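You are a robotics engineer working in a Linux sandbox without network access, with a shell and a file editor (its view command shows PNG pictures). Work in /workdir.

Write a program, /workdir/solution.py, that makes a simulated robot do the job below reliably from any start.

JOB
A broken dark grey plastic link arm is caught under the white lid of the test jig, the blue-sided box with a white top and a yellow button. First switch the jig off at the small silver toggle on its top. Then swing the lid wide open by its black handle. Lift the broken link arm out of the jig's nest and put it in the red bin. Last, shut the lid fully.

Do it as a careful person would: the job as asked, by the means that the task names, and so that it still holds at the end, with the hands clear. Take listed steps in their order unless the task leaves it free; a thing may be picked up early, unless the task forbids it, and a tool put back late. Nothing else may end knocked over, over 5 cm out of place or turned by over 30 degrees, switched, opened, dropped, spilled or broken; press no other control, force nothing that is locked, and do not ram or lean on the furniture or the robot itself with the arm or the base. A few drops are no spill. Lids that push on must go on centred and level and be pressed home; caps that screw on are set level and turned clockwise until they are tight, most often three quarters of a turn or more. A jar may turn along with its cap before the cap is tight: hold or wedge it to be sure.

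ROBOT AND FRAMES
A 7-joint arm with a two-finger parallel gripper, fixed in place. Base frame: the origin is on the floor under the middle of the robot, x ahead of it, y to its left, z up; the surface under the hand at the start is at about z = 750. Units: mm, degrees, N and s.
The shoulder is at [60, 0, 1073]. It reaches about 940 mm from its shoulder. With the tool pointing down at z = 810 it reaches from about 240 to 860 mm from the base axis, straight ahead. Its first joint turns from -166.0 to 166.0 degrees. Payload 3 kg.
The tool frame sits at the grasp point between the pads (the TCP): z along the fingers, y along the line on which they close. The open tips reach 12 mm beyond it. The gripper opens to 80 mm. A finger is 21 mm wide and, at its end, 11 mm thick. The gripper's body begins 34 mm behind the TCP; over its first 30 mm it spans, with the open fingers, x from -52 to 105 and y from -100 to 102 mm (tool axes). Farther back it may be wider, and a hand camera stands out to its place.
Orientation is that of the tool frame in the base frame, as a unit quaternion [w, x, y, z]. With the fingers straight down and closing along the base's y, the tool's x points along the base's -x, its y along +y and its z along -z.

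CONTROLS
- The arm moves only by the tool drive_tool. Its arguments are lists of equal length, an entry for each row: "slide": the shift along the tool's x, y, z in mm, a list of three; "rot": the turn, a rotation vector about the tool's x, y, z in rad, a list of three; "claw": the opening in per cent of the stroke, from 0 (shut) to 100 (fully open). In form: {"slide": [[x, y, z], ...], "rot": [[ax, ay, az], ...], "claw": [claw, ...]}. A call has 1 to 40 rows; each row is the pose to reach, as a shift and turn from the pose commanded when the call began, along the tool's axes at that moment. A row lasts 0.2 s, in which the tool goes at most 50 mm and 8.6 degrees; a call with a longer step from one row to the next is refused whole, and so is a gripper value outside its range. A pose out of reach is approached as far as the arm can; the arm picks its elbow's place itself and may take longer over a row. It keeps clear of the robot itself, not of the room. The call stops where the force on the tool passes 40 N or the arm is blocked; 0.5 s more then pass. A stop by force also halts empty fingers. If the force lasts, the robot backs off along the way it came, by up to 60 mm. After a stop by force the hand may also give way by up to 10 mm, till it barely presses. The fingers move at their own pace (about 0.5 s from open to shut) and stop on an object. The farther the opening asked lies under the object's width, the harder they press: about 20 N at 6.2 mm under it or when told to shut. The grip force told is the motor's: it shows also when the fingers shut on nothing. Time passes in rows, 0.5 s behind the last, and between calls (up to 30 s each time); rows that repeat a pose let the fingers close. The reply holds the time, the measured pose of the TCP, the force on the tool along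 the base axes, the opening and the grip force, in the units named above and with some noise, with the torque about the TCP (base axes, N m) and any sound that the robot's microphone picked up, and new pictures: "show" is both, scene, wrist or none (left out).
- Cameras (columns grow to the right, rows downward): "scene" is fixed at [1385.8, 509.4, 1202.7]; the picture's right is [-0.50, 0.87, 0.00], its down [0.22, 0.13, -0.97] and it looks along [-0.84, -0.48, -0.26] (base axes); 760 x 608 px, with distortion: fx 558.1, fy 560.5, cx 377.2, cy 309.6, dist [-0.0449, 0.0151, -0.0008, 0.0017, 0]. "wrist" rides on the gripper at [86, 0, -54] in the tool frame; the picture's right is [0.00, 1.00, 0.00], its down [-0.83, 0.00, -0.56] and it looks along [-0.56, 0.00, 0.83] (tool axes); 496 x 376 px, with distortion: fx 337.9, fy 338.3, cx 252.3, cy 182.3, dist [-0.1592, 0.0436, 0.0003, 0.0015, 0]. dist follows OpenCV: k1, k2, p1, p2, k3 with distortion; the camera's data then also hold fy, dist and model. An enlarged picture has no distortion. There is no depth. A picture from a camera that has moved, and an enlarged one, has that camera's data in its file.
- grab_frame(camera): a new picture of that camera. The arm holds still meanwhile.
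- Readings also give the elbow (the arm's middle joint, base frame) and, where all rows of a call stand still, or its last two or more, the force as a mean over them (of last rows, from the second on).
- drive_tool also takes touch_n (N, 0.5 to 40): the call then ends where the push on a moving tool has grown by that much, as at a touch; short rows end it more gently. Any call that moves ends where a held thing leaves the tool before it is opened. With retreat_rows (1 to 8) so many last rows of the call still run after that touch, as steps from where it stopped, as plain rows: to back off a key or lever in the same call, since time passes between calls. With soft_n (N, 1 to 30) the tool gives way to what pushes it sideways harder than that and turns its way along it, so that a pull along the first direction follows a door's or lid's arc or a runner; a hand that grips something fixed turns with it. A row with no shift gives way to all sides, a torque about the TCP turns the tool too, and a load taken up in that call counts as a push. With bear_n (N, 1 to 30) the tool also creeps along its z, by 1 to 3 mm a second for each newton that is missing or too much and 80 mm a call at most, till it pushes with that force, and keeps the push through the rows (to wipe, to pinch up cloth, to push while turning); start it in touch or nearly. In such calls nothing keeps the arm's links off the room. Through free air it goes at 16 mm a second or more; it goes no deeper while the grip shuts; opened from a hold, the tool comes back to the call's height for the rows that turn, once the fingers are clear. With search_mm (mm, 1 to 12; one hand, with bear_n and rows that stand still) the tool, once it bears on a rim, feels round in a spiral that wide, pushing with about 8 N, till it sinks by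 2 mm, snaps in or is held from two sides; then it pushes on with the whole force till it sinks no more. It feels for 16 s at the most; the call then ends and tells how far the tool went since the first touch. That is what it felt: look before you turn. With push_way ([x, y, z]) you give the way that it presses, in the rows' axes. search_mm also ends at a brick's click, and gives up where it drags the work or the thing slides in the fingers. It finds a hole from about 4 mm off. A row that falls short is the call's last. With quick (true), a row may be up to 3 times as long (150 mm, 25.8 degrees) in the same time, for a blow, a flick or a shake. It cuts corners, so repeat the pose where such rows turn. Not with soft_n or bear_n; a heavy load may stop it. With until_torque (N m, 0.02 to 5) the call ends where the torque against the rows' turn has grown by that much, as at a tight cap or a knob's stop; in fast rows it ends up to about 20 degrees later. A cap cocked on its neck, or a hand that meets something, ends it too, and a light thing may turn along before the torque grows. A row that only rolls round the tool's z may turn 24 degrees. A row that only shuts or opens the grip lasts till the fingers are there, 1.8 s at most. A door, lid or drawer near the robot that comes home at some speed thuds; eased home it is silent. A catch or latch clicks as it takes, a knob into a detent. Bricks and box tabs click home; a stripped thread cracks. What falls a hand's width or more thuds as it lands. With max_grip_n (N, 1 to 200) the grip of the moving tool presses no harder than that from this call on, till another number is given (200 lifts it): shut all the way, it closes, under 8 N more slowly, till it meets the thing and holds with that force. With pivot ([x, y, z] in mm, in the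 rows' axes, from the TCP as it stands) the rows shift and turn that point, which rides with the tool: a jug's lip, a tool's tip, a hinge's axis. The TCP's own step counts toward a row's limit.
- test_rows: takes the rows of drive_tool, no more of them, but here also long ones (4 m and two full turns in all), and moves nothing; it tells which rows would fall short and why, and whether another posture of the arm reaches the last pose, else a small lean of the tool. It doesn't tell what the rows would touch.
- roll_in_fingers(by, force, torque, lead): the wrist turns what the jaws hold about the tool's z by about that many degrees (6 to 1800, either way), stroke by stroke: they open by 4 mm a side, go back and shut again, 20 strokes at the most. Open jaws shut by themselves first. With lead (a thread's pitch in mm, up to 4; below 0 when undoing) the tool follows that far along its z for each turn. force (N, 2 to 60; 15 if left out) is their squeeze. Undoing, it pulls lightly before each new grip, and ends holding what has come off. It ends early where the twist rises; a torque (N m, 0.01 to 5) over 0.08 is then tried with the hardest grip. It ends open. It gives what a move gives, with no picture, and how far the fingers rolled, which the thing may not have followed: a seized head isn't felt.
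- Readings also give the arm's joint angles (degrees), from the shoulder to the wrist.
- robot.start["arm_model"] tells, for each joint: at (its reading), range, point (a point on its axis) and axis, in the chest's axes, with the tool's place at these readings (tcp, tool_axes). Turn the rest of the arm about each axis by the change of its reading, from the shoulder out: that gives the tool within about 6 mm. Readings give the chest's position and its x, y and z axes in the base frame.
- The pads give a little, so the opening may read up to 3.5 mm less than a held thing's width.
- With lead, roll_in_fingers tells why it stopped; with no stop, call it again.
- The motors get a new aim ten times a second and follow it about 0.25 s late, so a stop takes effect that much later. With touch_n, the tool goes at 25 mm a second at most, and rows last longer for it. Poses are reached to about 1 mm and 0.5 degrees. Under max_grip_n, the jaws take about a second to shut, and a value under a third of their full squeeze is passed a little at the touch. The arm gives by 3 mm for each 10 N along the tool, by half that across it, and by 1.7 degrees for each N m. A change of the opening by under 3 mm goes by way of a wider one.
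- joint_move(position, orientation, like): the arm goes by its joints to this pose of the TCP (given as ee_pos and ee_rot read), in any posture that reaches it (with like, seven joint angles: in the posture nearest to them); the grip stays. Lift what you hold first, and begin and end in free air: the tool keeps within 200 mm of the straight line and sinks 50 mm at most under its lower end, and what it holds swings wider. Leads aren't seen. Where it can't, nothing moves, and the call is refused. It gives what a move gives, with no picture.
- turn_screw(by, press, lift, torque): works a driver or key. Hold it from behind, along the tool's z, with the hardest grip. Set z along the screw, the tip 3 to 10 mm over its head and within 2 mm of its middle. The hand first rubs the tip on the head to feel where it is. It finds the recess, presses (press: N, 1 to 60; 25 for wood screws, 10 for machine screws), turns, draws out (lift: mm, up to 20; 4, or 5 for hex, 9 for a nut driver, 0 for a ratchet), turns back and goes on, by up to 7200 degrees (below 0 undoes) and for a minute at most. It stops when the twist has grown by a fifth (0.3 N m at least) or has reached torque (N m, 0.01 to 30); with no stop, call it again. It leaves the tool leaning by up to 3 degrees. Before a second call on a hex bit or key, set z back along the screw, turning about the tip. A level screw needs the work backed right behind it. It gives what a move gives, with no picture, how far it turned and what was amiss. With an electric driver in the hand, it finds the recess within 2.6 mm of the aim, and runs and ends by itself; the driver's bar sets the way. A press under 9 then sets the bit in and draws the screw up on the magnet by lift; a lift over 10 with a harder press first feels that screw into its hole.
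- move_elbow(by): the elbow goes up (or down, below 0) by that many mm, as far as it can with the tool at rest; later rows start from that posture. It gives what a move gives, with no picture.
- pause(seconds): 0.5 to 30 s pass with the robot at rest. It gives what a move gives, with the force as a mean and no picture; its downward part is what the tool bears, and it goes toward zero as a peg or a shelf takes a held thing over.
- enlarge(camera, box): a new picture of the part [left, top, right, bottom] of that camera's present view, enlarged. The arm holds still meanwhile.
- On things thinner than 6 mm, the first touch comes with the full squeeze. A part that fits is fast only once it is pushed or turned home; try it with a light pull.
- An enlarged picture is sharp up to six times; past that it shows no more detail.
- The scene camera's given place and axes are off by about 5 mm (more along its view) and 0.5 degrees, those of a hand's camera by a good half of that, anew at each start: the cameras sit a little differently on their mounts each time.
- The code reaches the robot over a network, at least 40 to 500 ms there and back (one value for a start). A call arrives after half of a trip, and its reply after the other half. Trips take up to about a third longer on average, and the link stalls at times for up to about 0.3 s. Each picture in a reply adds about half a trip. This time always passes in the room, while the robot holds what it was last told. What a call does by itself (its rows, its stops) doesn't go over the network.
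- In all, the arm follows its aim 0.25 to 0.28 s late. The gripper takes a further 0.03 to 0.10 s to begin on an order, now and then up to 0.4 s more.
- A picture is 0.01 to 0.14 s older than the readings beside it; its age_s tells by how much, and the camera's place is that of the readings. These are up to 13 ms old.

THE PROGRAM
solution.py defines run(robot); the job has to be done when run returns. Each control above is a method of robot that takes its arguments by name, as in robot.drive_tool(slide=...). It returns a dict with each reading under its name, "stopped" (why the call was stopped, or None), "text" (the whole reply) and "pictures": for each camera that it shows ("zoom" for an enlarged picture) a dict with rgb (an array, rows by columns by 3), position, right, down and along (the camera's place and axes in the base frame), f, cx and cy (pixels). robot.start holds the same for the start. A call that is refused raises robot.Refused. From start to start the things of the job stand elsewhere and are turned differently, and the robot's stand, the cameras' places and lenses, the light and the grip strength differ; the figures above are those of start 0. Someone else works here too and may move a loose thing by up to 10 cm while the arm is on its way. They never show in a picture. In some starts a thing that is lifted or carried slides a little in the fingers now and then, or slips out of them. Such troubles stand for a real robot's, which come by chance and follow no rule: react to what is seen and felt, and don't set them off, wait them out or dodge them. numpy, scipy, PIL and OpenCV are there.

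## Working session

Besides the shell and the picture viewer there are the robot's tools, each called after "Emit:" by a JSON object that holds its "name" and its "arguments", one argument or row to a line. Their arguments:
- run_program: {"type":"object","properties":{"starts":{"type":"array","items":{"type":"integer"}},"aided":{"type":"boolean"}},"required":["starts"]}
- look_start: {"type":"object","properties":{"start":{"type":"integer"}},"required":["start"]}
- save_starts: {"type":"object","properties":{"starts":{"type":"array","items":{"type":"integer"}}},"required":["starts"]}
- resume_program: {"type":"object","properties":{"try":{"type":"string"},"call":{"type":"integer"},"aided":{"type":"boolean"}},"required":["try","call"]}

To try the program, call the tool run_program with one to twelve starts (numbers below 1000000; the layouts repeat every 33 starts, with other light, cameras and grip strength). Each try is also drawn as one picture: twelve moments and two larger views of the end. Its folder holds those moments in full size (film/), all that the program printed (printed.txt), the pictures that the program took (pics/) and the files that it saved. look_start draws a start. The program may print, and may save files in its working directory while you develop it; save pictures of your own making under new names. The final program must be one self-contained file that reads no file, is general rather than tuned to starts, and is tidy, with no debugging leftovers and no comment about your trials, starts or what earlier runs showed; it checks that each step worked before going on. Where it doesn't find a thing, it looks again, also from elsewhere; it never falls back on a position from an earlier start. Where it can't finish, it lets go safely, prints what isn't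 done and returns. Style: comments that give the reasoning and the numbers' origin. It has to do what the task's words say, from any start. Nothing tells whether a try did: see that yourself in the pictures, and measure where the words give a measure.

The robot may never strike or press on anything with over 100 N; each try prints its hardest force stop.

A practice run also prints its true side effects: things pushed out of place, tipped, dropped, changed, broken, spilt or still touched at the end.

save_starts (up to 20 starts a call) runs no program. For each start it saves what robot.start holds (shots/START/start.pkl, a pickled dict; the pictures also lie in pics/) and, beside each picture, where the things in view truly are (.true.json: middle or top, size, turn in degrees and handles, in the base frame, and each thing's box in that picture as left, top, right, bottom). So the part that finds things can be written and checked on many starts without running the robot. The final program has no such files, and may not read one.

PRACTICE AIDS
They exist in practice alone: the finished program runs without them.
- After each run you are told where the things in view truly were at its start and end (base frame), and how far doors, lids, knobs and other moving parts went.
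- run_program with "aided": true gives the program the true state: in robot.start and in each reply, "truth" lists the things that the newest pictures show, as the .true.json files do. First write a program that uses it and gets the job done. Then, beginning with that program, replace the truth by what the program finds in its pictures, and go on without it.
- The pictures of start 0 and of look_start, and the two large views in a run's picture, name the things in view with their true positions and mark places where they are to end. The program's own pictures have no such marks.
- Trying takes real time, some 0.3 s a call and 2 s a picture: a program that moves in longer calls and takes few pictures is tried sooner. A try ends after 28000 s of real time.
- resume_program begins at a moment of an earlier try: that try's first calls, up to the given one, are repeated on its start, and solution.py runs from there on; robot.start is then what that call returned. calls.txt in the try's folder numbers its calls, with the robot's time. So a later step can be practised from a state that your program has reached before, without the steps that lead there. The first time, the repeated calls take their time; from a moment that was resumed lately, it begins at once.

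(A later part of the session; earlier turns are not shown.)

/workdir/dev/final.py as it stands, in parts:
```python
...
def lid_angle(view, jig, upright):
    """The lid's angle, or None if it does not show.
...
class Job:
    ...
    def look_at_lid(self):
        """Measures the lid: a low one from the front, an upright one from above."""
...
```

```bash
cd /workdir && sed -n 331,640p dev/final.py
```

```text
    def shade(points):
        return np.log(view.sample(view.white, points) + 20).mean(1)

    bar = line(HANDLE)
    if upright:
        end, inner, outer, gap = (shade(line(LID_LIP + offset * Z)) for offset in (-4, -0.7, 0.7, 5))
        score = 0.5 * (end - np.maximum(gap, shade(bar))) + inner - outer
    else:
        aside = np.cross(bar - view.place, jig.axes[:, 1])
        aside /= np.linalg.norm(aside, axis=2, keepdims=True)
        across = [shade(bar + offset * aside) for offset in (-5.5, -3, -1.5, 0, 1.5, 3, 5.5)]
        score = np.minimum(across[0], across[-1]) - np.mean(across[1:-1], 0)
    score = np.nan_to_num(score)
    return angles[score.argmax()] if score.max() > 0.5 else None  # log contrast; about 1 on the lid


def beyond_bin(view, bin_, rays):
    """How many pixels outside the bin's outline these rays pass."""
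    distances = []
    for part in BIN_PARTS:
        local = (bin_(part) - view.place) @ view.axes.T
        corners = local[:, :2] / np.maximum(local[:, 2:], 10.0)
        hull = corners[cv2.convexHull(corners.astype(np.float32), returnPoints=False)[:, 0]]
        normals = (np.roll(hull, -1, 0) - hull)[:, ::-1] * [1, -1]
        normals /= np.linalg.norm(normals, axis=1, keepdims=True)
        distances.append((rays[:, :2] @ normals.T - (hull * normals).sum(1)).max(1))
    return np.min(distances, 0) * view.focus[0]


def spot_bin(view, guess=None):
    """Fits the bin's outline to each large red patch, from all sides or from a guess of its place."""
    mask = cv2.morphologyEx(view.red * view.clear, cv2.MORPH_CLOSE, np.ones((5, 5), np.uint8))
    free = cv2.erode(view.clear, np.ones((9, 9), np.uint8), borderValue=0)  # off the border and fingers
    _, labels = cv2.connectedComponents(mask | (1 - view.clear))  # what the hand parts is one patch
    probes = np.argwhere(view.clear[::6, ::6])[:, ::-1] * 6
    best, found = 0.85, None  # overlap of outline and patch

    def place(state):
        return Frame([state[0], state[1], BENCH_Z], state[2])

    for label in np.flatnonzero(np.bincount(labels[mask > 0]) > 2500):
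        contours, _ = cv2.findContours(mask * (labels == label), cv2.RETR_EXTERNAL, cv2.CHAIN_APPROX_NONE)
        rim = np.vstack(contours)[::4, 0]
        rim = rim[free[rim[:, 1], rim[:, 0]] > 0]
        if len(rim) < 30:
            continue
        rays = view.rays(rim)
        patch = cv2.drawContours(np.zeros_like(mask), contours, -1, 1, -1)[probes[:, 1], probes[:, 0]] > 0
        x, y, _ = view.at_height(probes[patch], BENCH_Z + BIN_HEIGHT / 2).mean(0)
        # What a near picture leaves open, such as a shift along two long walls, stays as guessed.
        seeds = [[*guess.origin[:2], guess.yaw]] if guess else [[x, y, yaw] for yaw in range(0, 360, 45)]
        for seed in seeds:
            fit = optimize.least_squares(
                lambda state: np.r_[beyond_bin(view, place(state), rays), (state - seed) * (0.5 if guess else 0.0)],
                seed, loss="soft_l1", f_scale=2.0, max_nfev=25, xtol=1e-4)
            covered = beyond_bin(view, place(fit.x), view.rays(probes)) < 0
            overlap = (covered & patch).sum() / (covered | patch).sum()
            if overlap > best:
                best, found = overlap, place(fit.x)
    return found


def link_likeness(view, white):
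    """Maps of how well each pixel matches the link's bluish grey; one of them will set it off well.

    Exposure and colour vary, so there are several limits of brightness, to part it from its paler
    shadow, and of blue cast, to part it from the ink pad's neutral grey. In the red bin the cast fades.
    """
    rgb = (view.rgb + 4) / (white / white[1])
    red, blue = np.log(rgb[..., 0] / rgb[..., 1]), np.log(rgb[..., 2] / rgb[..., 1])  # -0.04 and 0.08 on the link
    grey = np.exp(-0.5 * (((red + 0.04) / 0.15) ** 2 + ((blue - 0.08) / 0.12) ** 2))
    grey *= np.clip(rgb[..., 1] / 20 - 1, 0, 1)  # not black
    return np.array([grey * np.clip((blue - red - cast) / 0.05, 0, 1) * np.clip((1.15 - rgb[..., 1] / limit) / 0.3, 0, 1)
                     for cast in (-0.1, 0.01, 0.08) for limit in (75, 95, 120, 155)])


def link_scores(view, likeness, grid, step):
    """For each grid point: likeness of a link-sized bar there, less that of its flanks and ends."""
    seen = np.nan_to_num(view.sample(likeness, grid))

    def mean(length, width):
        return ndimage.uniform_filter(seen, [1, *(2 * int(side / step / 2) + 1 for side in (length, width))])

    def either_side(values, distance, axis):
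        return [np.roll(values, sign * round(distance / step), axis) for sign in (1, -1)]

    flanks, ends = either_side(mean(94, 6), 13, 2), either_side(mean(6, 15), 52, 1)
    return (mean(94, 15) - np.maximum(*flanks) - 0.15 * sum(ends)).max(0)


def spot_link(view, white, centre, radius, earlier=()):
    """The link's place on the level of centre, or None. What earlier views show too is another link."""
    likeness = {v: link_likeness(v, white) for v in (view, *earlier)}
    link = Frame(centre, 0.0)
    for reach, step, turns, others in ((radius, 2.5, range(-90, 90, 6), earlier), (6, 1.0, range(-5, 6), ())):
        span = np.arange(-reach - 56, reach + 56.1, step)
        cells = np.stack(np.meshgrid(span, span, 0.0, indexing="ij"), -1)[:, :, 0]
        near = np.linalg.norm(cells, axis=2) <= reach
        frames = [Frame(link.origin, link.yaw + by) for by in turns]
        best, link = 0.5, None  # a link scores 0.6 to 0.9, grey things of other shapes 0.45 at most
        for frame in frames:
            grid = frame(cells)
            score = link_scores(view, likeness[view], grid, step) * near
            for old in others if score.max() > best else ():
                score *= ndimage.maximum_filter(link_scores(old, likeness[old], grid, step), 7) < 0.3
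            if score.max() > best:
                best, link = score.max(), Frame(grid.reshape(-1, 3)[score.argmax()], frame.yaw)
        if link is None:
            break
    return link


# ---------------------------------------------------------------- moving

class Arm:
    """Moves in the base frame. Rows count from the commanded pose, which is not told, so it is kept here."""

    def __init__(self, robot):
        self.robot, self.reply, self.claw = robot, robot.start, 100.0
        self.pos, self.rot = self.measured()

    def measured(self):
        w, x, y, z = self.reply["ee_rot"]
        return np.array(self.reply["ee_pos"], float), Rotation.from_quat([x, y, z, w]).as_matrix()

    @property
    def gap(self):
        return self.reply["finger_gap"]

    @property
    def yaw(self):
        return yaw_and_tilt(self.pos, self.rot)[0]

    def upright(self, azimuth):
        """The nearest attitude with the fingers down that leaves the last joint room on this bearing."""
        return attitude(np.clip(self.yaw, azimuth, azimuth + 120))

    def follow(self, poses, opening=None, **guards):
        """Goes through the poses, one to a row; tells whether it got to the end."""
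        if opening is not None:
            self.claw = opening / 0.8
        for first in range(0, len(poses), 40):
            part = poses[first:first + 40]
            self.reply = self.robot.drive_tool(
                slide=[(self.rot.T @ (p - self.pos)).tolist() for p, _ in part],
                rot=[Rotation.from_matrix(self.rot.T @ r).as_rotvec().tolist() for _, r in part],
                claw=[self.claw] * len(part), **guards)
            pos, rot = self.measured()
            short = "out of reach" in self.reply["text"] and np.linalg.norm(pos - part[-1][0]) > 5
            cut = self.reply["stopped"] or short
            self.pos, self.rot = nearest_on([(self.pos, self.rot)] + part, pos, rot) if cut else part[-1]
            # A loaded arm gives way; a free one stands where it is told, to 1 mm and 0.5 degrees.
            if np.linalg.norm(self.reply["wrist_force"]) < 3.0:
                if np.linalg.norm(pos - self.pos) > 2.5:
                    self.pos = pos
                if angle_between(rot, self.rot) > 1.0:
                    self.rot = rot
            if cut:
                return False
        return True

    def line(self, pos, rot=None, speed=150.0):
        """A straight way that starts and ends softly; at its fastest, 45 mm or 7.5 degrees a row."""
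        rot = self.rot if rot is None else rot
        (yaw0, tilt0), (yaw1, tilt1) = yaw_and_tilt(self.pos, self.rot), yaw_and_tilt(pos, rot)
        swing = abs(yaw1 - yaw0) + np.degrees(np.linalg.norm(tilt1 - tilt0))
        count = int(max(np.linalg.norm(pos - self.pos) / (0.2 * speed), swing / 5.0)) + 1
        t = np.arange(1, count + 1) / count
        return [(self.pos + s * (pos - self.pos),
                 Rotation.from_rotvec(tilt0 + s * (tilt1 - tilt0)).as_matrix() @ attitude(yaw0 + s * (yaw1 - yaw0)))
                for s in t * t * (3 - 2 * t)]

    def move(self, pos, rot=None, speed=150.0, opening=None):
        """A move through free air, with a last row to settle in."""
        way = self.line(pos, rot, speed)
        if not self.follow(way + way[-1:], opening):
            raise Unfinished("a move was cut short: " + (self.reply["stopped"] or "out of reach"))

    def feel(self, pos, force):
        """A slow move that ends at a touch; tells whether it got there."""
        return self.follow(self.line(pos, speed=20.0), touch_n=force)

    def fingers(self, opening, **guards):
        self.follow([(self.pos, self.rot)] * 2, opening, **guards)

    def withdraw(self, distance):
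        self.follow(self.line(self.pos - distance * self.rot[:, 2], speed=50.0))

    def rise(self, z):
        self.move(np.array([*self.pos[:2], max(z, self.pos[2])]), speed=100.0)

    def raise_elbow(self):
        """The elbow drifts sideways on long ways, toward the joints' limits and the bench."""
        self.reply = self.robot.move_elbow(by=150)


def nearest_on(way, pos, rot):
    """The pose on a way of poses that is nearest to this one: a stopped call's aim lies there."""
    fine = [(p0 + share * (p1 - p0), r0 @ turn(Rotation.from_matrix(r0.T @ r1).as_rotvec(degrees=True), share))
            for (p0, r0), (p1, r1) in zip(way, way[1:]) for share in np.linspace(0, 1, 25)]
    return min(fine, key=lambda pose: np.linalg.norm(pose[0] - pos) + 100 * np.linalg.norm(pose[1] - rot))


# ---------------------------------------------------------------- the job

SIDEWAYS = attitude(90)  # in the jig's frame: fingers close along its x, camera over the controls
CLEAR_Z = 985.0  # a TCP this high takes the link over the bins, and the hand over the open lid
CARRY_Z = 920.0  # and this high, over the tray, which stands 103 mm tall
FRONT = 350.0  # from the shoulder's axis: the front of the bench is bare, and the elbow folds little more

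Grasp = collections.namedtuple("Grasp", "cost way skew pos rot opening held")


class Job:
    def __init__(self, robot):
        self.robot, self.arm = robot, Arm(robot)
        self.mount = np.zeros(6)
        self.jig = self.bin = self.white = self.view = None
        self.earlier = []  # views of the bench from before the link was taken out
        self.lid = 0.0  # its angle, as last seen or felt
        self.held = None  # the link's corners in tool axes, while it is in the fingers
        self.tried, self.blocked = [], []  # ways of grasping used so far; skews at which the palm met something

    # ---- looking

    def look(self, *pose):
        if pose:
            self.arm.move(*pose, opening=80 if self.held is None else None)
        picture = self.robot.grab_frame(camera="wrist")["pictures"]["wrist"]
        self.view = View(picture, self.mount, self.arm.gap, self.held)
        return self.view

    def look_at_jig(self, point, rot, distance):
        return self.look(*view_pose(self.jig(point), self.jig.axes @ rot, distance))

    def look_down(self, target, distance):
        """Looks from straight above or nearly so (the camera squints by 34 degrees), turning least."""
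        yaws = sorted(bearing(target) + np.array([0, 80, 160]), key=lambda yaw: abs(yaw - self.arm.yaw))
        for lean, yaw in itertools.product((34, 42, 25, 50), yaws):
            pose = view_pose(target, attitude(yaw, lean, yaw + 180), distance)
            if 260 < wrist_distance(*pose) < REACH - 10:
                return self.look(*pose)
        return None

    def survey(self):
        """Sweeps the bench for the jig and the bin; if need be again, wider and from elsewhere."""
        sweep = [(azimuth, 420, 5) for azimuth in (-42, -5, 30)]
        sweep += [(azimuth, 340, -10) for azimuth in (65, 100, 65, 30, -5, -42, -78, -110)]
        for azimuth, radius, lean in sweep:
            view = self.look(around(azimuth, radius, 1150), attitude(azimuth, lean, azimuth))
            self.earlier.append(view)
            self.jig = self.jig or spot_jig(view)
            if len(self.earlier) >= 3:
                self.bin = self.bin or self.confirm_bin()
                if self.jig and self.bin:
                    return self.measure_jig()
        raise Unfinished("the red bin was not found" if self.jig else "the jig was not found")

    def confirm_bin(self):
        """A bin at a picture's edge is placed badly, so it is looked at again in the middle of one."""
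        rough = spot_bin(self.earlier[-1]) or spot_bin(self.earlier[-2])
        if rough is None:
            return None
        outward = bearing(rough.origin)
        self.earlier.append(self.look(*view_pose(rough([0, 0, 60]), attitude(outward, 5, outward), 400)))
        return spot_bin(self.earlier[-1])

    def measure_bin(self):
        """The bin is loose, so it is measured anew from over it; from higher up if it seems to have moved."""
        near = spot_bin(self.look(), self.bin)
        if near and np.linalg.norm(near.origin - self.bin.origin) < 15:
            self.bin = near
            return
        for distance in (380, 430, 340):
            view = self.look_down(self.bin([0, 0, 60]), distance)
            seen = view and spot_bin(view)
            if seen:
                self.bin = seen
                return
        raise Unfinished("the red bin is no longer found")

    def measure_jig(self):
        middle = [-82, -35, 0]
        self.travel(self.jig.origin)
        for distance in (290, 340, 260):
            views = [self.look_at_jig(middle, attitude(yaw, lean, yaw + 180), distance)
                     for yaw, lean in ((-40, 12), (25, 12), (90, 20))]
            fitted = fit_jig(views, spot_jig(views[1]) or self.jig)
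            if fitted:
                self.jig, self.mount = fitted
                self.white = top_colour(views[-1], self.jig)
                for view in self.earlier:
                    view.remount(self.mount)
                self.lid = lid_angle(views[1], self.jig, upright=False) or 0.0
                return
        raise Unfinished("the jig could not be measured")

    def travel(self, goal):
        """Goes most of the way toward a thing, high up and inside the tall things at the back."""
        azimuth = (bearing(self.arm.pos) + 2 * bearing(goal)) / 3
        self.arm.move(around(azimuth, 480, 1060), self.arm.upright(azimuth))
        self.arm.raise_elbow()

    def look_at_lid(self):
        """Measures the lid: a low one from the front, an upright one from above."""
        expected = self.lid > 60
        for distance, upright in itertools.product((250, 300), (expected, not expected)):
            if upright:
                view = self.look_at_jig([-40, 20, 60], turn(X, -25) @ SIDEWAYS, distance)
```

```bash
cd /workdir && sed -n 641,935p dev/final.py; awk 'length>120{print FILENAME": "FNR": "length}' dev/final.py; python3 -m pyflakes dev/final.py
```

```text
            else:
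                view = self.look_at_jig([-82, -35, 0], DOWN, distance + 40)
            angle = lid_angle(view, self.jig, upright)
            if angle is not None:
                self.lid = angle
                return view
        raise Unfinished("the lid's handle was not found")

    # ---- the toggle

    def switch_off(self):
        """Pushes the toggle's tip from ON to OFF with the shut fingers, till the display is dark."""
        arm = self.arm
        # Leant so that the fingers' sloping side stays off the lever, and the palm off button and lid.
        rot = self.jig.axes @ turn(X, -7) @ turn(Y, -17) @ SIDEWAYS

        def at(x, z):
            return self.jig([TOGGLE[0] + x, TOGGLE[1] - 2, z])

        for force in (6, 9, 12):
            arm.move(at(38, 75), rot, opening=0)
            if arm.feel(at(38, 27), 5):
                # The tip rises as the lever comes upright. It then snaps over and is followed to its stop.
                way = zip((34, 30, 26, 23, 20, 17, 14, 11), (27, 27, 27, 28, 29, 29.5, 30, 30))
                if arm.follow([(at(x, z), rot) for x, z in way], touch_n=15):
                    arm.follow([(at(x, 29.5), rot) for x in range(10, -2, -1)], touch_n=force)
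                arm.move(arm.pos + self.jig.axes @ [8, 0, 4])
            arm.rise(self.jig.origin[2] + 110)
            if display_is_dark(self.look_at_jig([-82, -35, 0], turn(X, -20) @ SIDEWAYS, 290), self.jig):
                return
        raise Unfinished("the display is still lit")

    # ---- the lid

    def handle_pose(self, angle, wide, lean, shallow=0.0):
        """The hand on the handle. The round bar rolls between the pads, so the hand stays near upright:
        it tips only so far as to stand along the open lid, and leans along the bar to gain reach."""
        share = angle / wide
        rot = self.jig.axes @ turn(Y, (wide - 88) * share) @ turn(X, -20 - (lean - 20) * share) @ SIDEWAYS
        # The bar lies 7 mm behind the fingertips, which keeps these off the lid.
        return self.jig(HINGE + turn(Y, angle) @ (HANDLE + 5 * Y)) - (5 + shallow) * rot[:, 2], rot

    def widest(self):
        """The widest lid angle in reach, 2 degrees short of the stop at best, and the lean it takes."""
        for wide, lean in ((103, 25), (103, 30), (103, 35), (101, 37), (99, 39), (97, 40), (95, 40), (92, 40)):
            if wrist_distance(*self.handle_pose(wide, wide, lean)) < REACH:
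                return wide, lean
        raise Unfinished("the open lid would be out of reach")

    def grip_handle(self):
        """Takes the handle lightly; returns how much shallower than meant, or None if it missed."""
        arm = self.arm
        pos, rot = self.handle_pose(self.lid, *self.widest())
        arm.move(pos - 45 * rot[:, 2], rot, opening=20)
        deep = arm.feel(pos, 4)
        arm.fingers(0, max_grip_n=10)
        if not deep and arm.gap > 5:
            # An open finger meets an upright lid's edge. Now centred on the bar, it can pass nearly shut.
            arm.fingers(11.5)
            arm.feel(pos + 0.7 * self.jig.axes[:, 0], 4)
            arm.fingers(0)
        if 5 < arm.gap < 12:
            return float(np.clip((pos - arm.pos) @ rot[:, 2], 0, 8))
        arm.fingers(20)
        arm.withdraw(50)
        return None

    def swing(self, goal, shallow, step, force):
        """Leads the gripped handle along its arc, up to the goal or to a push of this force."""
        angles = np.linspace(self.lid, goal, int(abs(goal - self.lid) / step) + 2)[1:]
        done = self.arm.follow([self.handle_pose(a, *self.widest(), shallow) for a in angles], touch_n=force)
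        pos, rot = self.arm.measured()
        x, _, z = self.jig.local(pos + (5 + shallow) * rot[:, 2]) - HINGE
        self.lid = heading([-x, z]) - heading([-HANDLE[0], HANDLE[2]])
        return done

    def release_handle(self):
        self.arm.fingers(11.5 if self.lid > 60 else 22)  # opened wider, a finger would push an upright lid
        self.arm.withdraw(50)

    def open_lid(self):
        for _ in range(4):
            shallow = self.grip_handle()
            if shallow is not None:
                self.swing(self.widest()[0], shallow, step=2.5, force=20)
                self.release_handle()
            self.look_at_lid()
            if self.lid > 88:
                return
        raise Unfinished(f"the lid stands at {self.lid:.0f} degrees")

    def shut_lid(self):
        self.travel(self.jig.origin)
        self.look_at_lid()
        for force, tolerance in ((7, 0.4), (10, 0.4), (13, 0.9), (13, 1.4)):  # the angle is seen to about 0.3
            shallow = self.grip_handle()
            if shallow is not None:
                if self.lid < 5 or self.swing(4, shallow, step=2.5, force=20):
                    # Eased home and aimed past shut, so that the stop ends the move; twice, as friction may too.
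                    for _ in range(2):
                        self.swing(-5, shallow, step=0.5, force=force)
                self.release_handle()
            view = self.look_at_lid()
            if self.lid < tolerance:
                if not display_is_dark(view, self.jig):
                    raise Unfinished("the display is lit again")
                return
        raise Unfinished(f"the lid stands at {self.lid:.0f} degrees")

    # ---- the link

    def bin_link(self):
        arm, nest = self.arm, self.jig([-77, 0, LINK_SEEN])
        link = spot_link(self.look(), self.white, nest, 70) or self.search_link(nest)
        for _ in range(12):
            if link is None or within(self.bin.local(link.origin), BIN_FLOOR):
                break
            if not self.pick_link(link):
                link = self.search_link(link.origin)
                continue
            try:
                self.carry_link()
                self.lay_link_in_bin()
                self.measure_bin()
                link = spot_link(self.view, self.white, self.bin([0, 0, 4 + LINK_SEEN]), 130, self.earlier)
                since = arm.pos
            except Slipped as slip:
                link, since, self.held = None, slip.since, None
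                arm.fingers(20)  # till they are opened, the loss would end the next move too
            lost = arm.pos
            link = link or self.search_link(lost, (lost + since) / 2, since)
            if link is None and within(self.bin.local(np.array([lost, since])), BIN_FLOOR).all():
                print("The link is not to be seen, but it left the fingers over the bin and lies nowhere round it.")
                return
        if link is None:
            raise Unfinished("the link was not found")
        if not within(self.bin.local(link.origin), BIN_FLOOR):
            raise Unfinished("the link could not be brought to the bin")

    def search_link(self, *places):
        """Looks for the link at these places, then round them, and measures it from straight above."""
        self.arm.rise(CLEAR_Z)
        done = []
        for place in [*places, *(place + 180 * way for place in places for way in (-Y, X, Y, -X))]:
            target = np.array([*place[:2], BENCH_Z + LINK_SEEN])
            if any(np.linalg.norm(target - old) < 100 for old in done):
                continue
            done.append(target)
            view = self.look_down(target, 390)
            for raised in (False, True) if view else ():
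                lift = (self.jig.origin[2] - BENCH_Z) * Z
                link = spot_link(view, self.white, target + raised * lift, 260, self.earlier)
                on_jig = link and within(self.jig.local(link.origin), PLATE)
                if link and (on_jig or not raised):
                    centre = np.array([*link.origin[:2], target[2]]) + on_jig * lift
                    close = self.look_down(centre, 310)
                    link = close and spot_link(close, self.white, centre, 50, self.earlier)
                    if link:
                        return link
        return None

    def grasps(self, link):
        """Ways to take the link across its width, each with a cost for how awkward it is.

        Taken at one end with leaning fingers, it will hang down into the bin. Closing fingers turn it
        into line from up to 50 degrees askew, so the wide palm can be turned away from tall things.
        """
        ways = enumerate(((31, 30), (28, 15), (0, 0), (-28, -30)))  # mm off its middle, and the lean
        for (way, (offset, lean)), end, skew in itertools.product(ways, (0, 180), (0, 25, -25, 50, -50)):
            yaw = link.yaw + end + skew
            rot = attitude(yaw, lean, yaw)
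            # The fingers' lowest corner stays 2 mm over what the link lies on, and they open to 10 mm
            # beyond each side of it, as their 21 mm wide pads meet it.
            lift = (np.abs(rot[2]) @ [10.5, 0, 12] + 2 - LINK_SEEN) * Z
            opening = (19 + 21 * abs(np.sin(np.radians(skew)))) / np.cos(np.radians(skew)) + 20
            pos = link.origin + turn(Z, link.yaw + end) @ [-offset, 0, 0] + lift
            cost = way + abs(skew) / 15 + 3 * self.tried.count(way) + 4 * self.blocked.count(skew)
            held = ((LINK + [offset, 0, 8 - LINK_SEEN]) @ turn(Z, yaw).T - lift) @ rot
            yield Grasp(cost + self.hindrance(pos, rot, opening), way, skew, pos, rot, opening, held)

    def hindrance(self, pos, rot, opening):
        """What speaks against coming down to this pose; infinite where the hand must not or cannot."""
        stretch = wrist_distance(pos + np.outer([0, 50, 100, 150], Z), rot)
        twist = yaw_and_tilt(pos, rot)[0] - bearing(pos)  # the last joint allows -119 to 209
        fingers = box_points((-10.5, 10.5), (-opening / 2 - 11, opening / 2 + 11), (-10, 12), 3)
        hand, body, fingers = (self.jig.local(pos + points @ rot.T) for points in (HAND, BODY, fingers))
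        floor = np.where(within(body, PLATE), 0.0, BENCH_Z - PLATE_Z)
        if (stretch.min() < FOLDED or stretch.max() > REACH or not -105 < twist < 195
                or (body[:, 2] < floor + 20).any()  # the scale is 18 mm high
                or any((within(hand, area) & (hand[:, 2] < top)).any() for area, top in KEEP_OFF)):
            return np.inf
        cost = max(FOLDED + 60 - stretch.min(), 0) / 10
        if within(self.jig.local(pos), PLATE):
            return cost + 5 * (within(fingers, NEST) & ~within(fingers, NEST_FLOOR) & (fingers[:, 2] < 10)).any()
        low = self.jig(body[body[:, 2] < floor + BIN_HEIGHT + 5])
        return cost + 3 * np.sqrt(np.nansum(self.view.sample(self.view.tall, low)))

    def pick_link(self, link):
        """Comes down by touch, as the link may lie on something, and tells by the gap whether it has it."""
        arm, grasp = self.arm, min(self.grasps(link), key=lambda grasp: grasp.cost)
        if grasp.cost == np.inf:
            raise Unfinished("the link lies where the hand cannot take it")
        arm.move(np.array([*grasp.pos[:2], 940.0]), grasp.rot, opening=grasp.opening)
        if not arm.feel(grasp.pos, 4):
            arm.move(arm.pos + 1.5 * Z)
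        if arm.pos[2] > grasp.pos[2] + 30:
            self.blocked.append(grasp.skew)
            return False
        self.tried.append(grasp.way)
        arm.fingers(0, max_grip_n=4)  # slowly: a link that is turned into line would flick away what lies by it
        arm.fingers(0, max_grip_n=200)
        if not 12 < arm.gap < 27:  # 16 or 19 mm, or 25 over its corners, less what the pads give
            arm.fingers(grasp.opening)
            return False
        self.held = grasp.held
        return True

    def holding(self, action, *args, **more):
        """Runs a move with the link in the fingers, and notices if it is gone."""
        since = self.arm.pos
        try:
            return action(*args, **more)
        finally:
            if self.arm.gap < 10:
                raise Slipped(since)

    def carry_link(self):
        """Carries the link low along the free front of the bench, where it could be picked up again.
        Past the tray the hand sinks and turns for the bin, and only then rises over the bin's height."""
        arm, goal = self.arm, bearing(self.bin.origin)
        self.holding(arm.move, arm.pos + 60 * Z, speed=60.0)
        if within(self.jig.local(arm.pos), PLATE):
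            self.holding(arm.move, self.jig([-285, 0, CARRY_Z - PLATE_Z]), self.jig.axes @ DOWN)
        else:
            self.holding(arm.rise, CARRY_Z)
        azimuth = np.clip(bearing(arm.pos), goal - 25, goal + 25)
        self.holding(arm.move, around(azimuth, FRONT, CARRY_Z), arm.upright(azimuth))
        self.holding(arm.move, around(goal, FRONT, CARRY_Z - 50), attitude(goal + 150))
        self.holding(arm.rise, CLEAR_Z)

    def lay_link_in_bin(self):
        arm = self.arm
        for clearance in (10, 15, 20, 25):
            pos, rot = release_pose(self.bin, self.held, clearance)
            self.holding(arm.move, np.array([*pos[:2], CLEAR_Z]), rot)
            self.holding(self.measure_bin)
            pos, rot = release_pose(self.bin, self.held, clearance)
            if angle_between(rot, arm.rot) > 25:
                self.holding(arm.move, np.array([*pos[:2], CLEAR_Z]), rot)
            lowest = (np.vstack([self.held, HAND]) @ rot[2]).min()
            self.holding(arm.move, np.array([*pos[:2], BENCH_Z + BIN_HEIGHT + 20 - lowest]), rot)
            # A link that has slid in the fingers meets something early. Well under the rim, that will do.
            if self.holding(arm.feel, pos, 4) or arm.pos[2] + (self.held @ rot[2]).min() < BENCH_Z + BIN_HEIGHT - 30:
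                arm.fingers(40)
                self.held = None
                arm.rise(CLEAR_Z)
                arm.fingers(80)
                return
            self.holding(arm.rise, CLEAR_Z)
        raise Unfinished("the link could not be lowered into the bin")

    # ---- giving up

    def let_go(self):
        """Sets down what is held on the free front of the bench, opens, and draws the hand clear."""
        arm = self.arm
        if self.held is not None and arm.gap > 10:
            arm.rise(CLEAR_Z)
            arm.move(around(bearing(arm.pos), FRONT, CLEAR_Z), attitude(bearing(arm.pos)))
            arm.feel(np.array([*arm.pos[:2], BENCH_Z + 14]), 4)
        arm.fingers(min(arm.gap + 4, 80))
        arm.withdraw(50)
        arm.rise(CLEAR_Z)


def run(robot):
    job = Job(robot)
    steps = [("find the jig and the red bin", job.survey), ("switch the jig off", job.switch_off),
             ("open the lid", job.open_lid), ("put the link in the red bin", job.bin_link),
             ("shut the lid", job.shut_lid)]
    for index, (_, step) in enumerate(steps):
        try:
            step()
        except Exception as trouble:  # whatever it is, the hand must not be left on anything
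            print(f"Stopped: {trouble}. Not done: {', '.join(name for name, _ in steps[index:])}.")
            try:
                job.let_go()
            except (Unfinished, robot.Refused) as further:
                print(f"The hand could not be drawn clear: {further}.")
            return
    print("Done: the jig is off, the link is in the red bin and the lid is shut.")
dev/final.py: 404: 121
python3.13: No module named pyflakes
```

```bash
cd /workdir && cat dev/lg2.sh; cat dev/build.sh; sh dev/lg2.sh 020_start21 2>&1 | cut -c1-200 | head -120
```

```text
sed -n '/# raise /,$p' runs/$1/calls_log.txt | sed -e 's/the force on the tool changed.*/TOUCH/' -e "s/\['out of reach.*/OOR/" -e "s/ lid [-0-9.]* jig .*//" -e "s/('switch', [^)]*), //" -e "s/('er lid', [^)]*), //" -e "s/, ('ct bin'[^)]*)//" -e "s/; the commanded.*//" | cut -c1-${2:-190}
cd /workdir; cat dev/final.py dev/log.py dev/wrap.py $1 > solution.py; python3 -m py_compile solution.py && rm -rf __pycache__
  # raise carry_link Slipped('the link has slipped')
96.7 bin_link 2  [402.7, -148.5, 920.2] F [-0.3, 0.7, 0.4] gap 20.1 0.0 j [-64, -19, 45, 160, 22, 36, -39]  
98.4 search_link 5  [403.1, -147.8, 985.5] F [-0.1, 0.2, -0.8] gap 20.1 0.1 j [-60, -29, 38, 156, 23, 50, -41]  
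101.6 search_link 13  [439.1, -163.3, 1058.1] F [-0.3, 0.7, -0.4] gap 80.0 0.0 j [-74, -1, 50, 119, 1, 95, 0]  
  picture 10 search_link wrist [('nk arm', [372.0, -309.0, 759.0], -39.0, 90)]
108.8 search_link 8  [399.4, -336.7, 978.0] F [0.1, 0.4, -0.8] gap 80.0 0.0 j [-81, 19, 39, 111, -9, 89, 8]  
  picture 11 search_link wrist [('nk arm', [372.0, -309.0, 759.0], -39.0, 90)]
  # search_link -> ([374.7, -309.2, 761.0], -38.0)
119.1 pick_link 40  [395.5, -327.0, 940.9] F [-0.6, 1.2, 0.1] gap 39.0 0.1 j [-115, 16, 72, 130, -19, 62, -170]  
120.4 pick_link 3  [395.4, -327.1, 940.9] F [0.4, 0.4, 0.4] gap 39.0 0.1 j [-115, 16, 73, 130, -18, 62, -171]  
129.5 pick_link 40 {'touch_n': 4} [395.3, -327.9, 771.5] F [0.4, 0.3, -0.8] gap 39.0 0.2 j [-93, 39, 46, 128, -43, 48, -156]  
131.0 pick_link 4 {'touch_n': 4} [395.2, -328.2, 767.7] F [-0.7, 0.1, 0.3] gap 39.0 0.1 j [-93, 40, 46, 128, -43, 47, -155]  
134.4 pick_link 2 {'max_grip_n': 4} [395.2, -328.2, 767.7] F [-0.2, -0.4, 0.0] gap 16.4 5.3 j [-93, 40, 46, 128, -43, 47, -155]  
135.5 pick_link 2 {'max_grip_n': 200} [395.2, -328.2, 767.7] F [0.4, -0.3, 0.0] gap 15.6 25.1 j [-93, 40, 46, 128, -43, 47, -155]  
  # pick_link -> True
137.5 carry_link 7  [394.8, -327.5, 827.1] F [0.2, 0.3, -1.0] gap 15.6 25.1 j [-99, 32, 53, 131, -35, 51, -160]  
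139.4 carry_link 6  [395.4, -326.9, 919.4] F [0.3, 0.5, 0.1] gap 15.6 25.2 j [-111, 19, 68, 131, -22, 59, -169]  
142.7 carry_link 13  [413.2, 4.9, 917.9] F [-0.2, -0.4, -0.2] gap 15.6 25.0 j [-135, 24, 130, 162, -31, 39, -98]  
146.0 carry_link 13  [376.5, 151.3, 869.7] F [-0.3, -0.4, 0.2] gap 15.6 24.7 j [-105, 13, 125, 164, -26, 26, -131]  
148.1 carry_link 7  [376.5, 152.2, 984.8] F [0.3, -0.2, -0.5] gap 15.6 25.5 j [-115, 36, 139, 159, -29, 53, -127]  
  # carry_link -> None
152.4 lay_link_in_bin 18  [831.8, 372.5, 982.1] F [0.2, -0.5, 0.4] gap 0.0 20.0 j [-137, -64, 140, 45, 40, 60, -151]  ['heard: thud']
  # raise lay_link_in_bin Slipped('the link has slipped')
153.7 bin_link 2  [831.7, 372.7, 982.2] F [1.3, -0.7, 0.3] gap 20.2 0.1 j [-137, -64, 140, 45, 40, 60, -151]  
154.7 search_link 2  [831.7, 372.1, 985.2] F [-0.3, 0.4, 0.3] gap 20.2 0.1 j [-137, -64, 140, 45, 40, 60, -151]  
157.2 search_link 9  [792.1, 368.6, 1059.0] F [0.0, 0.5, -0.5] gap 80.1 0.0 j [-116, -50, 128, 77, 35, 39, -172]  
  picture 12 search_link wrist [('nk arm', [400.0, 141.0, 758.0], -11.0, 180)]
165.9 search_link 10  [563.0, 259.6, 1059.5] F [0.0, 0.3, 0.0] gap 80.1 0.0 j [-48, -25, 78, 138, 26, 18, -173]  
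  picture 13 search_link wrist [('nk arm', [400.0, 141.0, 758.0], -11.0, 180)]
176.3 search_link 28  [412.5, 181.0, 979.8] F [0.3, -0.2, -0.7] gap 80.1 0.1 j [-45, -66, 82, 143, 34, 68, -96]  
  picture 14 search_link wrist [('nk arm', [400.0, 141.0, 758.0], -11.0, 180)]
  # search_link -> ([401.8, 141.9, 761.0], -11.0)
184.8 pick_link 31  [401.9, 141.7, 940.1] F [0.2, 0.7, 0.1] gap 38.9 0.0 j [-53, -71, 77, 153, 70, 79, -15]  
193.8 pick_link 40 {'touch_n': 4} [401.0, 141.3, 770.6] F [-0.7, -0.7, -0.2] gap 38.9 0.0 j [-64, -72, 108, 151, 97, 66, -22]  
195.5 pick_link 5 {'touch_n': 4} [400.9, 141.1, 764.9] F [0.8, 0.5, 0.2] gap 38.9 0.1 j [-64, -73, 109, 150, 98, 66, -22]  
198.0 pick_link 2 {'max_grip_n': 4} [400.9, 141.1, 764.9] F [-0.5, 0.4, 0.0] gap 18.7 4.9 j [-64, -73, 109, 150, 98, 65, -22]  
199.6 pick_link 2 {'max_grip_n': 200} [400.8, 141.1, 764.9] F [0.0, 0.1, -0.3] gap 18.5 21.5 j [-64, -73, 109, 150, 98, 65, -22]  
  # pick_link -> True
201.6 carry_link 7  [401.2, 141.6, 824.8] F [-0.6, -0.1, -0.7] gap 18.5 21.7 j [-59, -70, 98, 154, 88, 69, -19]  
203.5 carry_link 6  [400.4, 140.9, 920.1] F [0.1, 0.7, -0.6] gap 18.5 21.6 j [-53, -70, 80, 154, 72, 76, -15]  
205.8 carry_link 8  [382.7, 133.6, 920.8] F [0.9, -0.3, -0.4] gap 18.5 21.8 j [-49, -68, 78, 158, 70, 74, -48]  
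212.9 carry_link 32  [374.6, 151.0, 870.5] F [-0.4, 1.1, -0.2] gap 18.5 21.6 j [-47, -44, 86, 160, 66, 49, -194]  
215.8 carry_link 7  [374.5, 152.2, 985.9] F [0.4, 0.6, -0.3] gap 18.5 21.6 j [-22, -41, 50, 158, 36, 57, -177]  
  # carry_link -> None
219.4 lay_link_in_bin 18  [641.9, 288.2, 981.0] F [0.6, -0.4, -2.3] gap 0.0 19.2 j [-26, 30, 56, 110, -27, 46, -136] stopped in row 12: the held thing left the tool
  # raise lay_link_in_bin Slipped('the link has slipped')
220.7 bin_link 2  [641.1, 289.2, 985.0] F [0.3, 0.6, 0.2] gap 20.0 0.1 j [-26, 30, 56, 110, -27, 46, -136]  
221.8 search_link 2  [641.1, 289.2, 985.0] F [-0.9, 0.3, 0.0] gap 20.0 0.0 j [-26, 30, 56, 110, -27, 46, -136]  
224.3 search_link 9  [600.6, 283.8, 1057.0] F [0.1, -0.7, -1.1] gap 79.9 0.1 j [-29, 3, 56, 129, -41, 21, -125]  
  picture 15 search_link wrist [('nk arm', [510.0, 286.0, 758.0], 107.0, 180)]
230.6 search_link 7  [473.4, 275.5, 976.5] F [-0.6, -0.4, 0.3] gap 79.9 0.1 j [-27, -13, 58, 153, -38, 1, -121]  
  picture 16 search_link wrist [('nk arm', [510.0, 286.0, 758.0], 107.0, 180)]
  # search_link -> ([512.2, 286.2, 761.0], -73.0)
238.8 pick_link 30  [520.7, 258.7, 938.2] F [0.2, 0.0, -1.1] gap 51.0 0.0 j [-9, 6, 36, 137, 17, 30, -69]  
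247.8 pick_link 40 {'touch_n': 4} [521.8, 259.9, 775.6] F [-0.3, -0.5, 0.2] gap 50.8 0.1 j [0, 32, 25, 135, -1, 8, -61] stopped in row 39: TOUCH
249.0 pick_link 2  [521.5, 259.4, 776.9] F [-0.5, 0.1, 0.5] gap 50.9 0.0 j [0, 32, 25, 135, 0, 8, -61]  
253.0 pick_link 2 {'max_grip_n': 4} [521.6, 259.1, 777.2] F [-0.5, 0.6, 0.6] gap 18.6 5.8 j [0, 32, 26, 135, 0, 8, -61]  
254.1 pick_link 2 {'max_grip_n': 200} [521.6, 259.2, 777.2] F [0.2, -0.3, 1.2] gap 17.9 24.8 j [0, 32, 26, 135, 0, 8, -61]  
  # pick_link -> True
256.6 carry_link 7  [520.5, 259.5, 836.5] F [-0.6, 0.1, 0.6] gap 0.3 19.2 j [-7, 23, 33, 138, 4, 15, -62] stopped in row 7: the held thing left the tool
  # raise carry_link Slipped('the link has slipped')
257.9 bin_link 2  [520.5, 259.5, 836.4] F [0.7, -0.2, 0.2] gap 20.1 0.1 j [-7, 23, 33, 138, 4, 15, -62]  
260.4 search_link 9  [519.0, 258.3, 985.1] F [0.3, -0.1, 0.1] gap 20.1 0.0 j [-17, -1, 44, 136, 22, 38, -71]  
264.4 search_link 17  [505.8, 294.4, 1058.1] F [0.9, 0.1, 0.2] gap 79.8 0.0 j [-5, 9, 51, 114, -38, 80, -49]  
  picture 17 search_link wrist [('nk arm', [516.0, 276.0, 764.0], 79.0, 173)]
270.6 search_link 4  [503.9, 316.2, 978.8] F [0.0, -0.6, 0.1] gap 79.8 0.2 j [-1, 20, 50, 115, -46, 77, -41]  
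  picture 18 search_link wrist [('nk arm', [516.0, 276.0, 764.0], 79.0, 173)]
  # search_link -> ([519.4, 276.5, 761.0], 79.0)
280.9 pick_link 40  [513.7, 258.7, 945.2] F [0.3, 0.6, -0.2] gap 50.9 0.1 j [-15, 6, 41, 135, 30, 39, 55]  
284.0 pick_link 12  [514.8, 251.5, 940.2] F [-0.6, 0.1, 0.9] gap 50.9 0.1 j [-21, 8, 44, 134, 38, 41, 68]  
293.3 pick_link 40 {'touch_n': 4} [515.7, 250.2, 775.0] F [-0.1, -1.7, 0.5] gap 50.9 0.0 j [-13, 35, 36, 132, 34, 19, 61] stopped in row 40: TOUCH
294.5 pick_link 2  [515.7, 250.0, 776.3] F [0.6, 1.3, 0.9] gap 50.9 0.1 j [-13, 35, 36, 132, 33, 19, 61]  
297.8 pick_link 2 {'max_grip_n': 4} [515.7, 250.0, 776.4] F [-0.7, 0.6, 0.5] gap 19.0 4.2 j [-13, 35, 36, 132, 33, 19, 61]  
298.9 pick_link 2 {'max_grip_n': 200} [515.7, 250.0, 776.4] F [-0.4, 0.7, -0.6] gap 18.5 22.2 j [-13, 35, 36, 132, 33, 19, 61]  
  # pick_link -> True
300.9 carry_link 7  [515.4, 248.8, 836.2] F [0.0, 0.3, 0.0] gap 18.5 22.3 j [-15, 25, 39, 134, 36, 26, 64]  
302.8 carry_link 6  [514.4, 248.6, 920.2] F [0.0, -0.4, 0.0] gap 18.5 21.9 j [-18, 11, 41, 135, 39, 39, 66]  
309.1 carry_link 28  [366.6, 166.6, 917.9] F [0.6, 1.0, 0.3] gap 18.5 22.9 j [-8, -23, 42, 164, 27, 36, -20]  
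316.0 carry_link 31  [376.8, 152.8, 869.9] F [0.3, -0.1, -0.2] gap 18.5 21.3 j [13, -8, 14, 165, 6, 23, -154]  
318.1 carry_link 7  [375.5, 151.8, 985.3] F [0.3, -0.3, 0.0] gap 18.5 22.3 j [13, -29, 14, 161, 9, 48, -157]  
  # carry_link -> None
322.2 lay_link_in_bin 17  [786.3, 376.8, 989.9] F [-0.4, 1.0, -0.1] gap 18.0 22.0 j [19, 55, 14, 49, -8, 67, -166]  
  picture 19 measure_bin wrist [('nk arm', [808.0, 386.0, 964.0], 21.0, 146)]
  # measure_bin -> None
324.0 lay_link_in_bin 3  [783.2, 369.9, 941.3] F [0.4, 0.3, -0.3] gap 18.0 22.3 j [18, 55, 15, 57, -8, 60, -167]  
329.7 lay_link_in_bin 24 {'touch_n': 4} [784.3, 370.9, 847.2] F [0.3, -0.1, 0.8] gap 18.0 22.4 j [18, 63, 14, 57, -9, 52, -167]  
331.0 lay_link_in_bin 2  [784.3, 370.6, 846.6] F [0.2, -0.7, 1.2] gap 40.3 0.0 j [18, 63, 14, 57, -9, 52, -167]  
333.3 lay_link_in_bin 8  [783.4, 370.0, 985.6] F [0.0, -0.2, -0.1] gap 40.3 0.0 j [18, 53, 16, 54, -9, 65, -166]  
334.6 lay_link_in_bin 2  [783.5, 369.9, 985.6] F [0.3, 0.3, -0.8] gap 80.0 0.0 j [18, 53, 16, 54, -9, 65, -166]  
  # lay_link_in_bin -> None
  picture 20 measure_bin wrist [('nk arm', [793.0, 378.0, 762.0], 29.0, 180)]
  # measure_bin -> None
  # bin_link -> None
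342.1 shut_lid 22  [521.9, -135.8, 1054.5] F [-0.4, -0.1, 0.4] gap 80.0 0.1 j [-13, -10, -3, 133, 0, 57, -120]  
343.1 shut_lid 0 {'by': 150} [522.0, -135.6, 1054.4] F [0.4, 0.2, 0.3] gap 80.0 0.0 j [-13, -10, -3, 133, 0, 57, -120]  OOR
346.1 look_at_lid 12  [633.0, -438.3, 1005.5] F [0.5, -0.5, -0.5] gap 80.0 0.0 j [-22, 28, -14, 95, -19, 45, -112]  
  picture 21 look_at_lid wrist [('nk arm', [793.0, 378.0, 762.0], 29.0, 180)]
  # look_at_lid -> 
348.3 grip_handle 6  [739.2, -444.0, 940.4] F [-0.2, -0.3, -0.4] gap 20.2 0.1 j [-20, 65, -16, 40, -19, 75, -116]  
351.3 grip_handle 12 {'touch_n': 4} [730.7, -463.4, 910.8] F [0.1, -0.6, 0.8] gap 20.2 0.2 j [-22, 68, -16, 40, -19, 72, -116] stopped in row 11: TOUCH
353.2 grip_handle 2 {'max_grip_n': 10} [730.8, -463.2, 910.5] F [1.2, -0.9, 1.0] gap 7.8 15.9 j [-22, 68, -16, 40, -19, 72, -116]  
354.3 grip_handle 2  [730.8, -463.1, 910.4] F [-0.6, 0.1, 0.5] gap 11.9 0.0 j [-22, 68, -16, 40, -19, 72, -116]  
355.6 grip_handle 3 {'touch_n': 4} [729.9, -467.5, 902.6] F [0.9, 0.7, -0.7] gap 11.9 0.0 j [-22, 69, -16, 38, -19, 72, -116]  
356.9 grip_handle 2  [729.5, -467.3, 902.7] F [1.6, -1.1, -0.9] gap 7.9 18.2 j [-22, 70, -16, 38, -19, 72, -115]  
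  # grip_handle -> 0.157567583804517
365.6 swing 40 {'touch_n': 20} [563.5, -468.1, 841.8] F [-7.1, 0.2, 2.9] gap 7.7 18.3 j [-30, 38, -13, 105, -18, 27, -114]  
  # swing -> True
368.7 swing 16 {'touch_n': 7} [560.9, -468.0, 833.9] F [-4.1, 0.1, 4.0] gap 7.7 18.5 j [-31, 38, -12, 105, -17, 25, -115] stopped in row 12: TOUCH
  # swing -> False
370.5 swing 7 {'touch_n': 7} [560.9, -468.0, 833.9] F [-3.9, 1.0, 3.8] gap 7.7 19.0 j [-31, 38, -12, 105, -17, 25, -115] stopped in row 5: TOUCH
  # swing -> False
372.7 shut_lid 2  [560.8, -468.0, 833.8] F [0.4, -0.1, 0.9] gap 21.6 0.1 j [-31, 38, -12, 106, -17, 25, -115]  
374.6 shut_lid 6  [562.5, -451.5, 880.5] F [-0.5, -0.4, -0.1] gap 21.6 0.2 j [-30, 32, -12, 109, -17, 28, -114]  
379.8 look_at_lid 23  [513.2, -509.7, 970.6] F [0.0, 1.1, -0.8] gap 80.1 0.0 j [-33, 30, -18, 93, 11, 59, -55]  
  picture 22 look_at_lid wrist [('nk arm', [793.0, 378.0, 762.0], 29.0, 180)]
  # look_at_lid -> 
  # shut_lid -> None
```

```bash
cd /workdir && ls runs | tail -12; ls runs/020_start21 runs/020_start21/film | head -50
```

```text
018_start16
018_start17
018_start6
019_start14
020_start14
020_start18
020_start19
020_start20
020_start21
020_start24
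020_start28
020_start29
runs/020_start21:
calls.txt
calls_log.txt
film
film.png
log.pkl
pics
printed.txt
solution.py

runs/020_start21/film:
00_0s.png
01_18s.png
02_40s.png
03_69s.png
04_90s.png
05_109s.png
06_138s.png
07_166s.png
08_206s.png
09_271s.png
10_330s.png
11_380s.png
```

```bash
cd /workdir && python3 - <<'E'
s=open('dev/final.py').read()
old='''    return np.array([grey * np.clip((blue - red - cast) / 0.05, 0, 1) * np.clip((1.15 - rgb[..., 1] / limit) / 0.3, 0, 1)
                     for cast in (-0.1, 0.01, 0.08) for limit in (75, 95, 120, 155)])
'''
new='''    bluish = [np.clip((blue - red - cast) / 0.05, 0, 1) for cast in (-0.1, 0.01, 0.08)]
    dark = [np.clip((1.15 - rgb[..., 1] / limit) / 0.3, 0, 1) for limit in (75, 95, 120, 155)]
    return np.array([grey * b * d for b in bluish for d in dark])
'''
assert old in s
s=s.replace(old,new)
old='''                self.lid = lid_angle(views[1], self.jig, upright=False) or 0.0
                return
'''
new='''                angle = lid_angle(views[1], self.jig, upright=False)  # the link props it up a little
                if angle is None:
                    self.look_at_lid()
                else:
                    self.lid = angle
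                return
'''
assert old in s
s=s.replace(old,new)
open('dev/final.py','w').write(s)

import ast,re,collections
t=ast.parse(s)
defs=[n.name for n in ast.walk(t) if isinstance(n,(ast.FunctionDef,ast.ClassDef))]
for n in t.body:
    if isinstance(n,ast.Assign):
        for tg in n.targets:
            defs+=[x.id for x in ast.walk(tg) if isinstance(x,ast.Name)]
for d in sorted(set(defs)):
    if len(re.findall(r'\b'+d+r'\b',s))<2: print('unused',d)
# unused locals
for f in ast.walk(t):
    if isinstance(f,ast.FunctionDef):
        st=collections.Counter();ld=collections.Counter()
        for x in ast.walk(f):
            if isinstance(x,ast.Name): (st if isinstance(x.ctx,ast.Store) else ld)[x.id]+=1
        for a in f.args.args: st[a.arg]+=1
        for k in st:
            if k not in ld and k not in('_','self'): print('unused local',f.name,k)
print([i+1 for i,l in enumerate(s.splitlines()) if len(l)>120])
print([l for l in s.splitlines() if re.search(r'truth|open\(|pickle|start \d|trial|tried so|earlier run',l)])
E
grep -h "lid_angle\|lid [-0-9.]*" runs/020_start14/calls_log.txt | head -3 | cut -c1-260
cp dev/final.py solution.py && python3 -m py_compile solution.py && rm -rf __pycache__ && echo ok
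```

```text
unused __call__
unused run
[]
[]
  # confirm_bin -> ([834.1, 408.0, 750.0], 0.9) lid 0.0 jig ([668.4, -471.7, 785.0], 0.0) bin None
  # measure_jig -> None lid 11.5 jig ([670.8, -475.3, 785.1], -0.0) bin ([834.1, 408.0, 750.0], 0.9)
  # survey -> None lid 11.5 jig ([670.8, -475.3, 785.1], -0.0) bin ([834.1, 408.0, 750.0], 0.9)
ok
```

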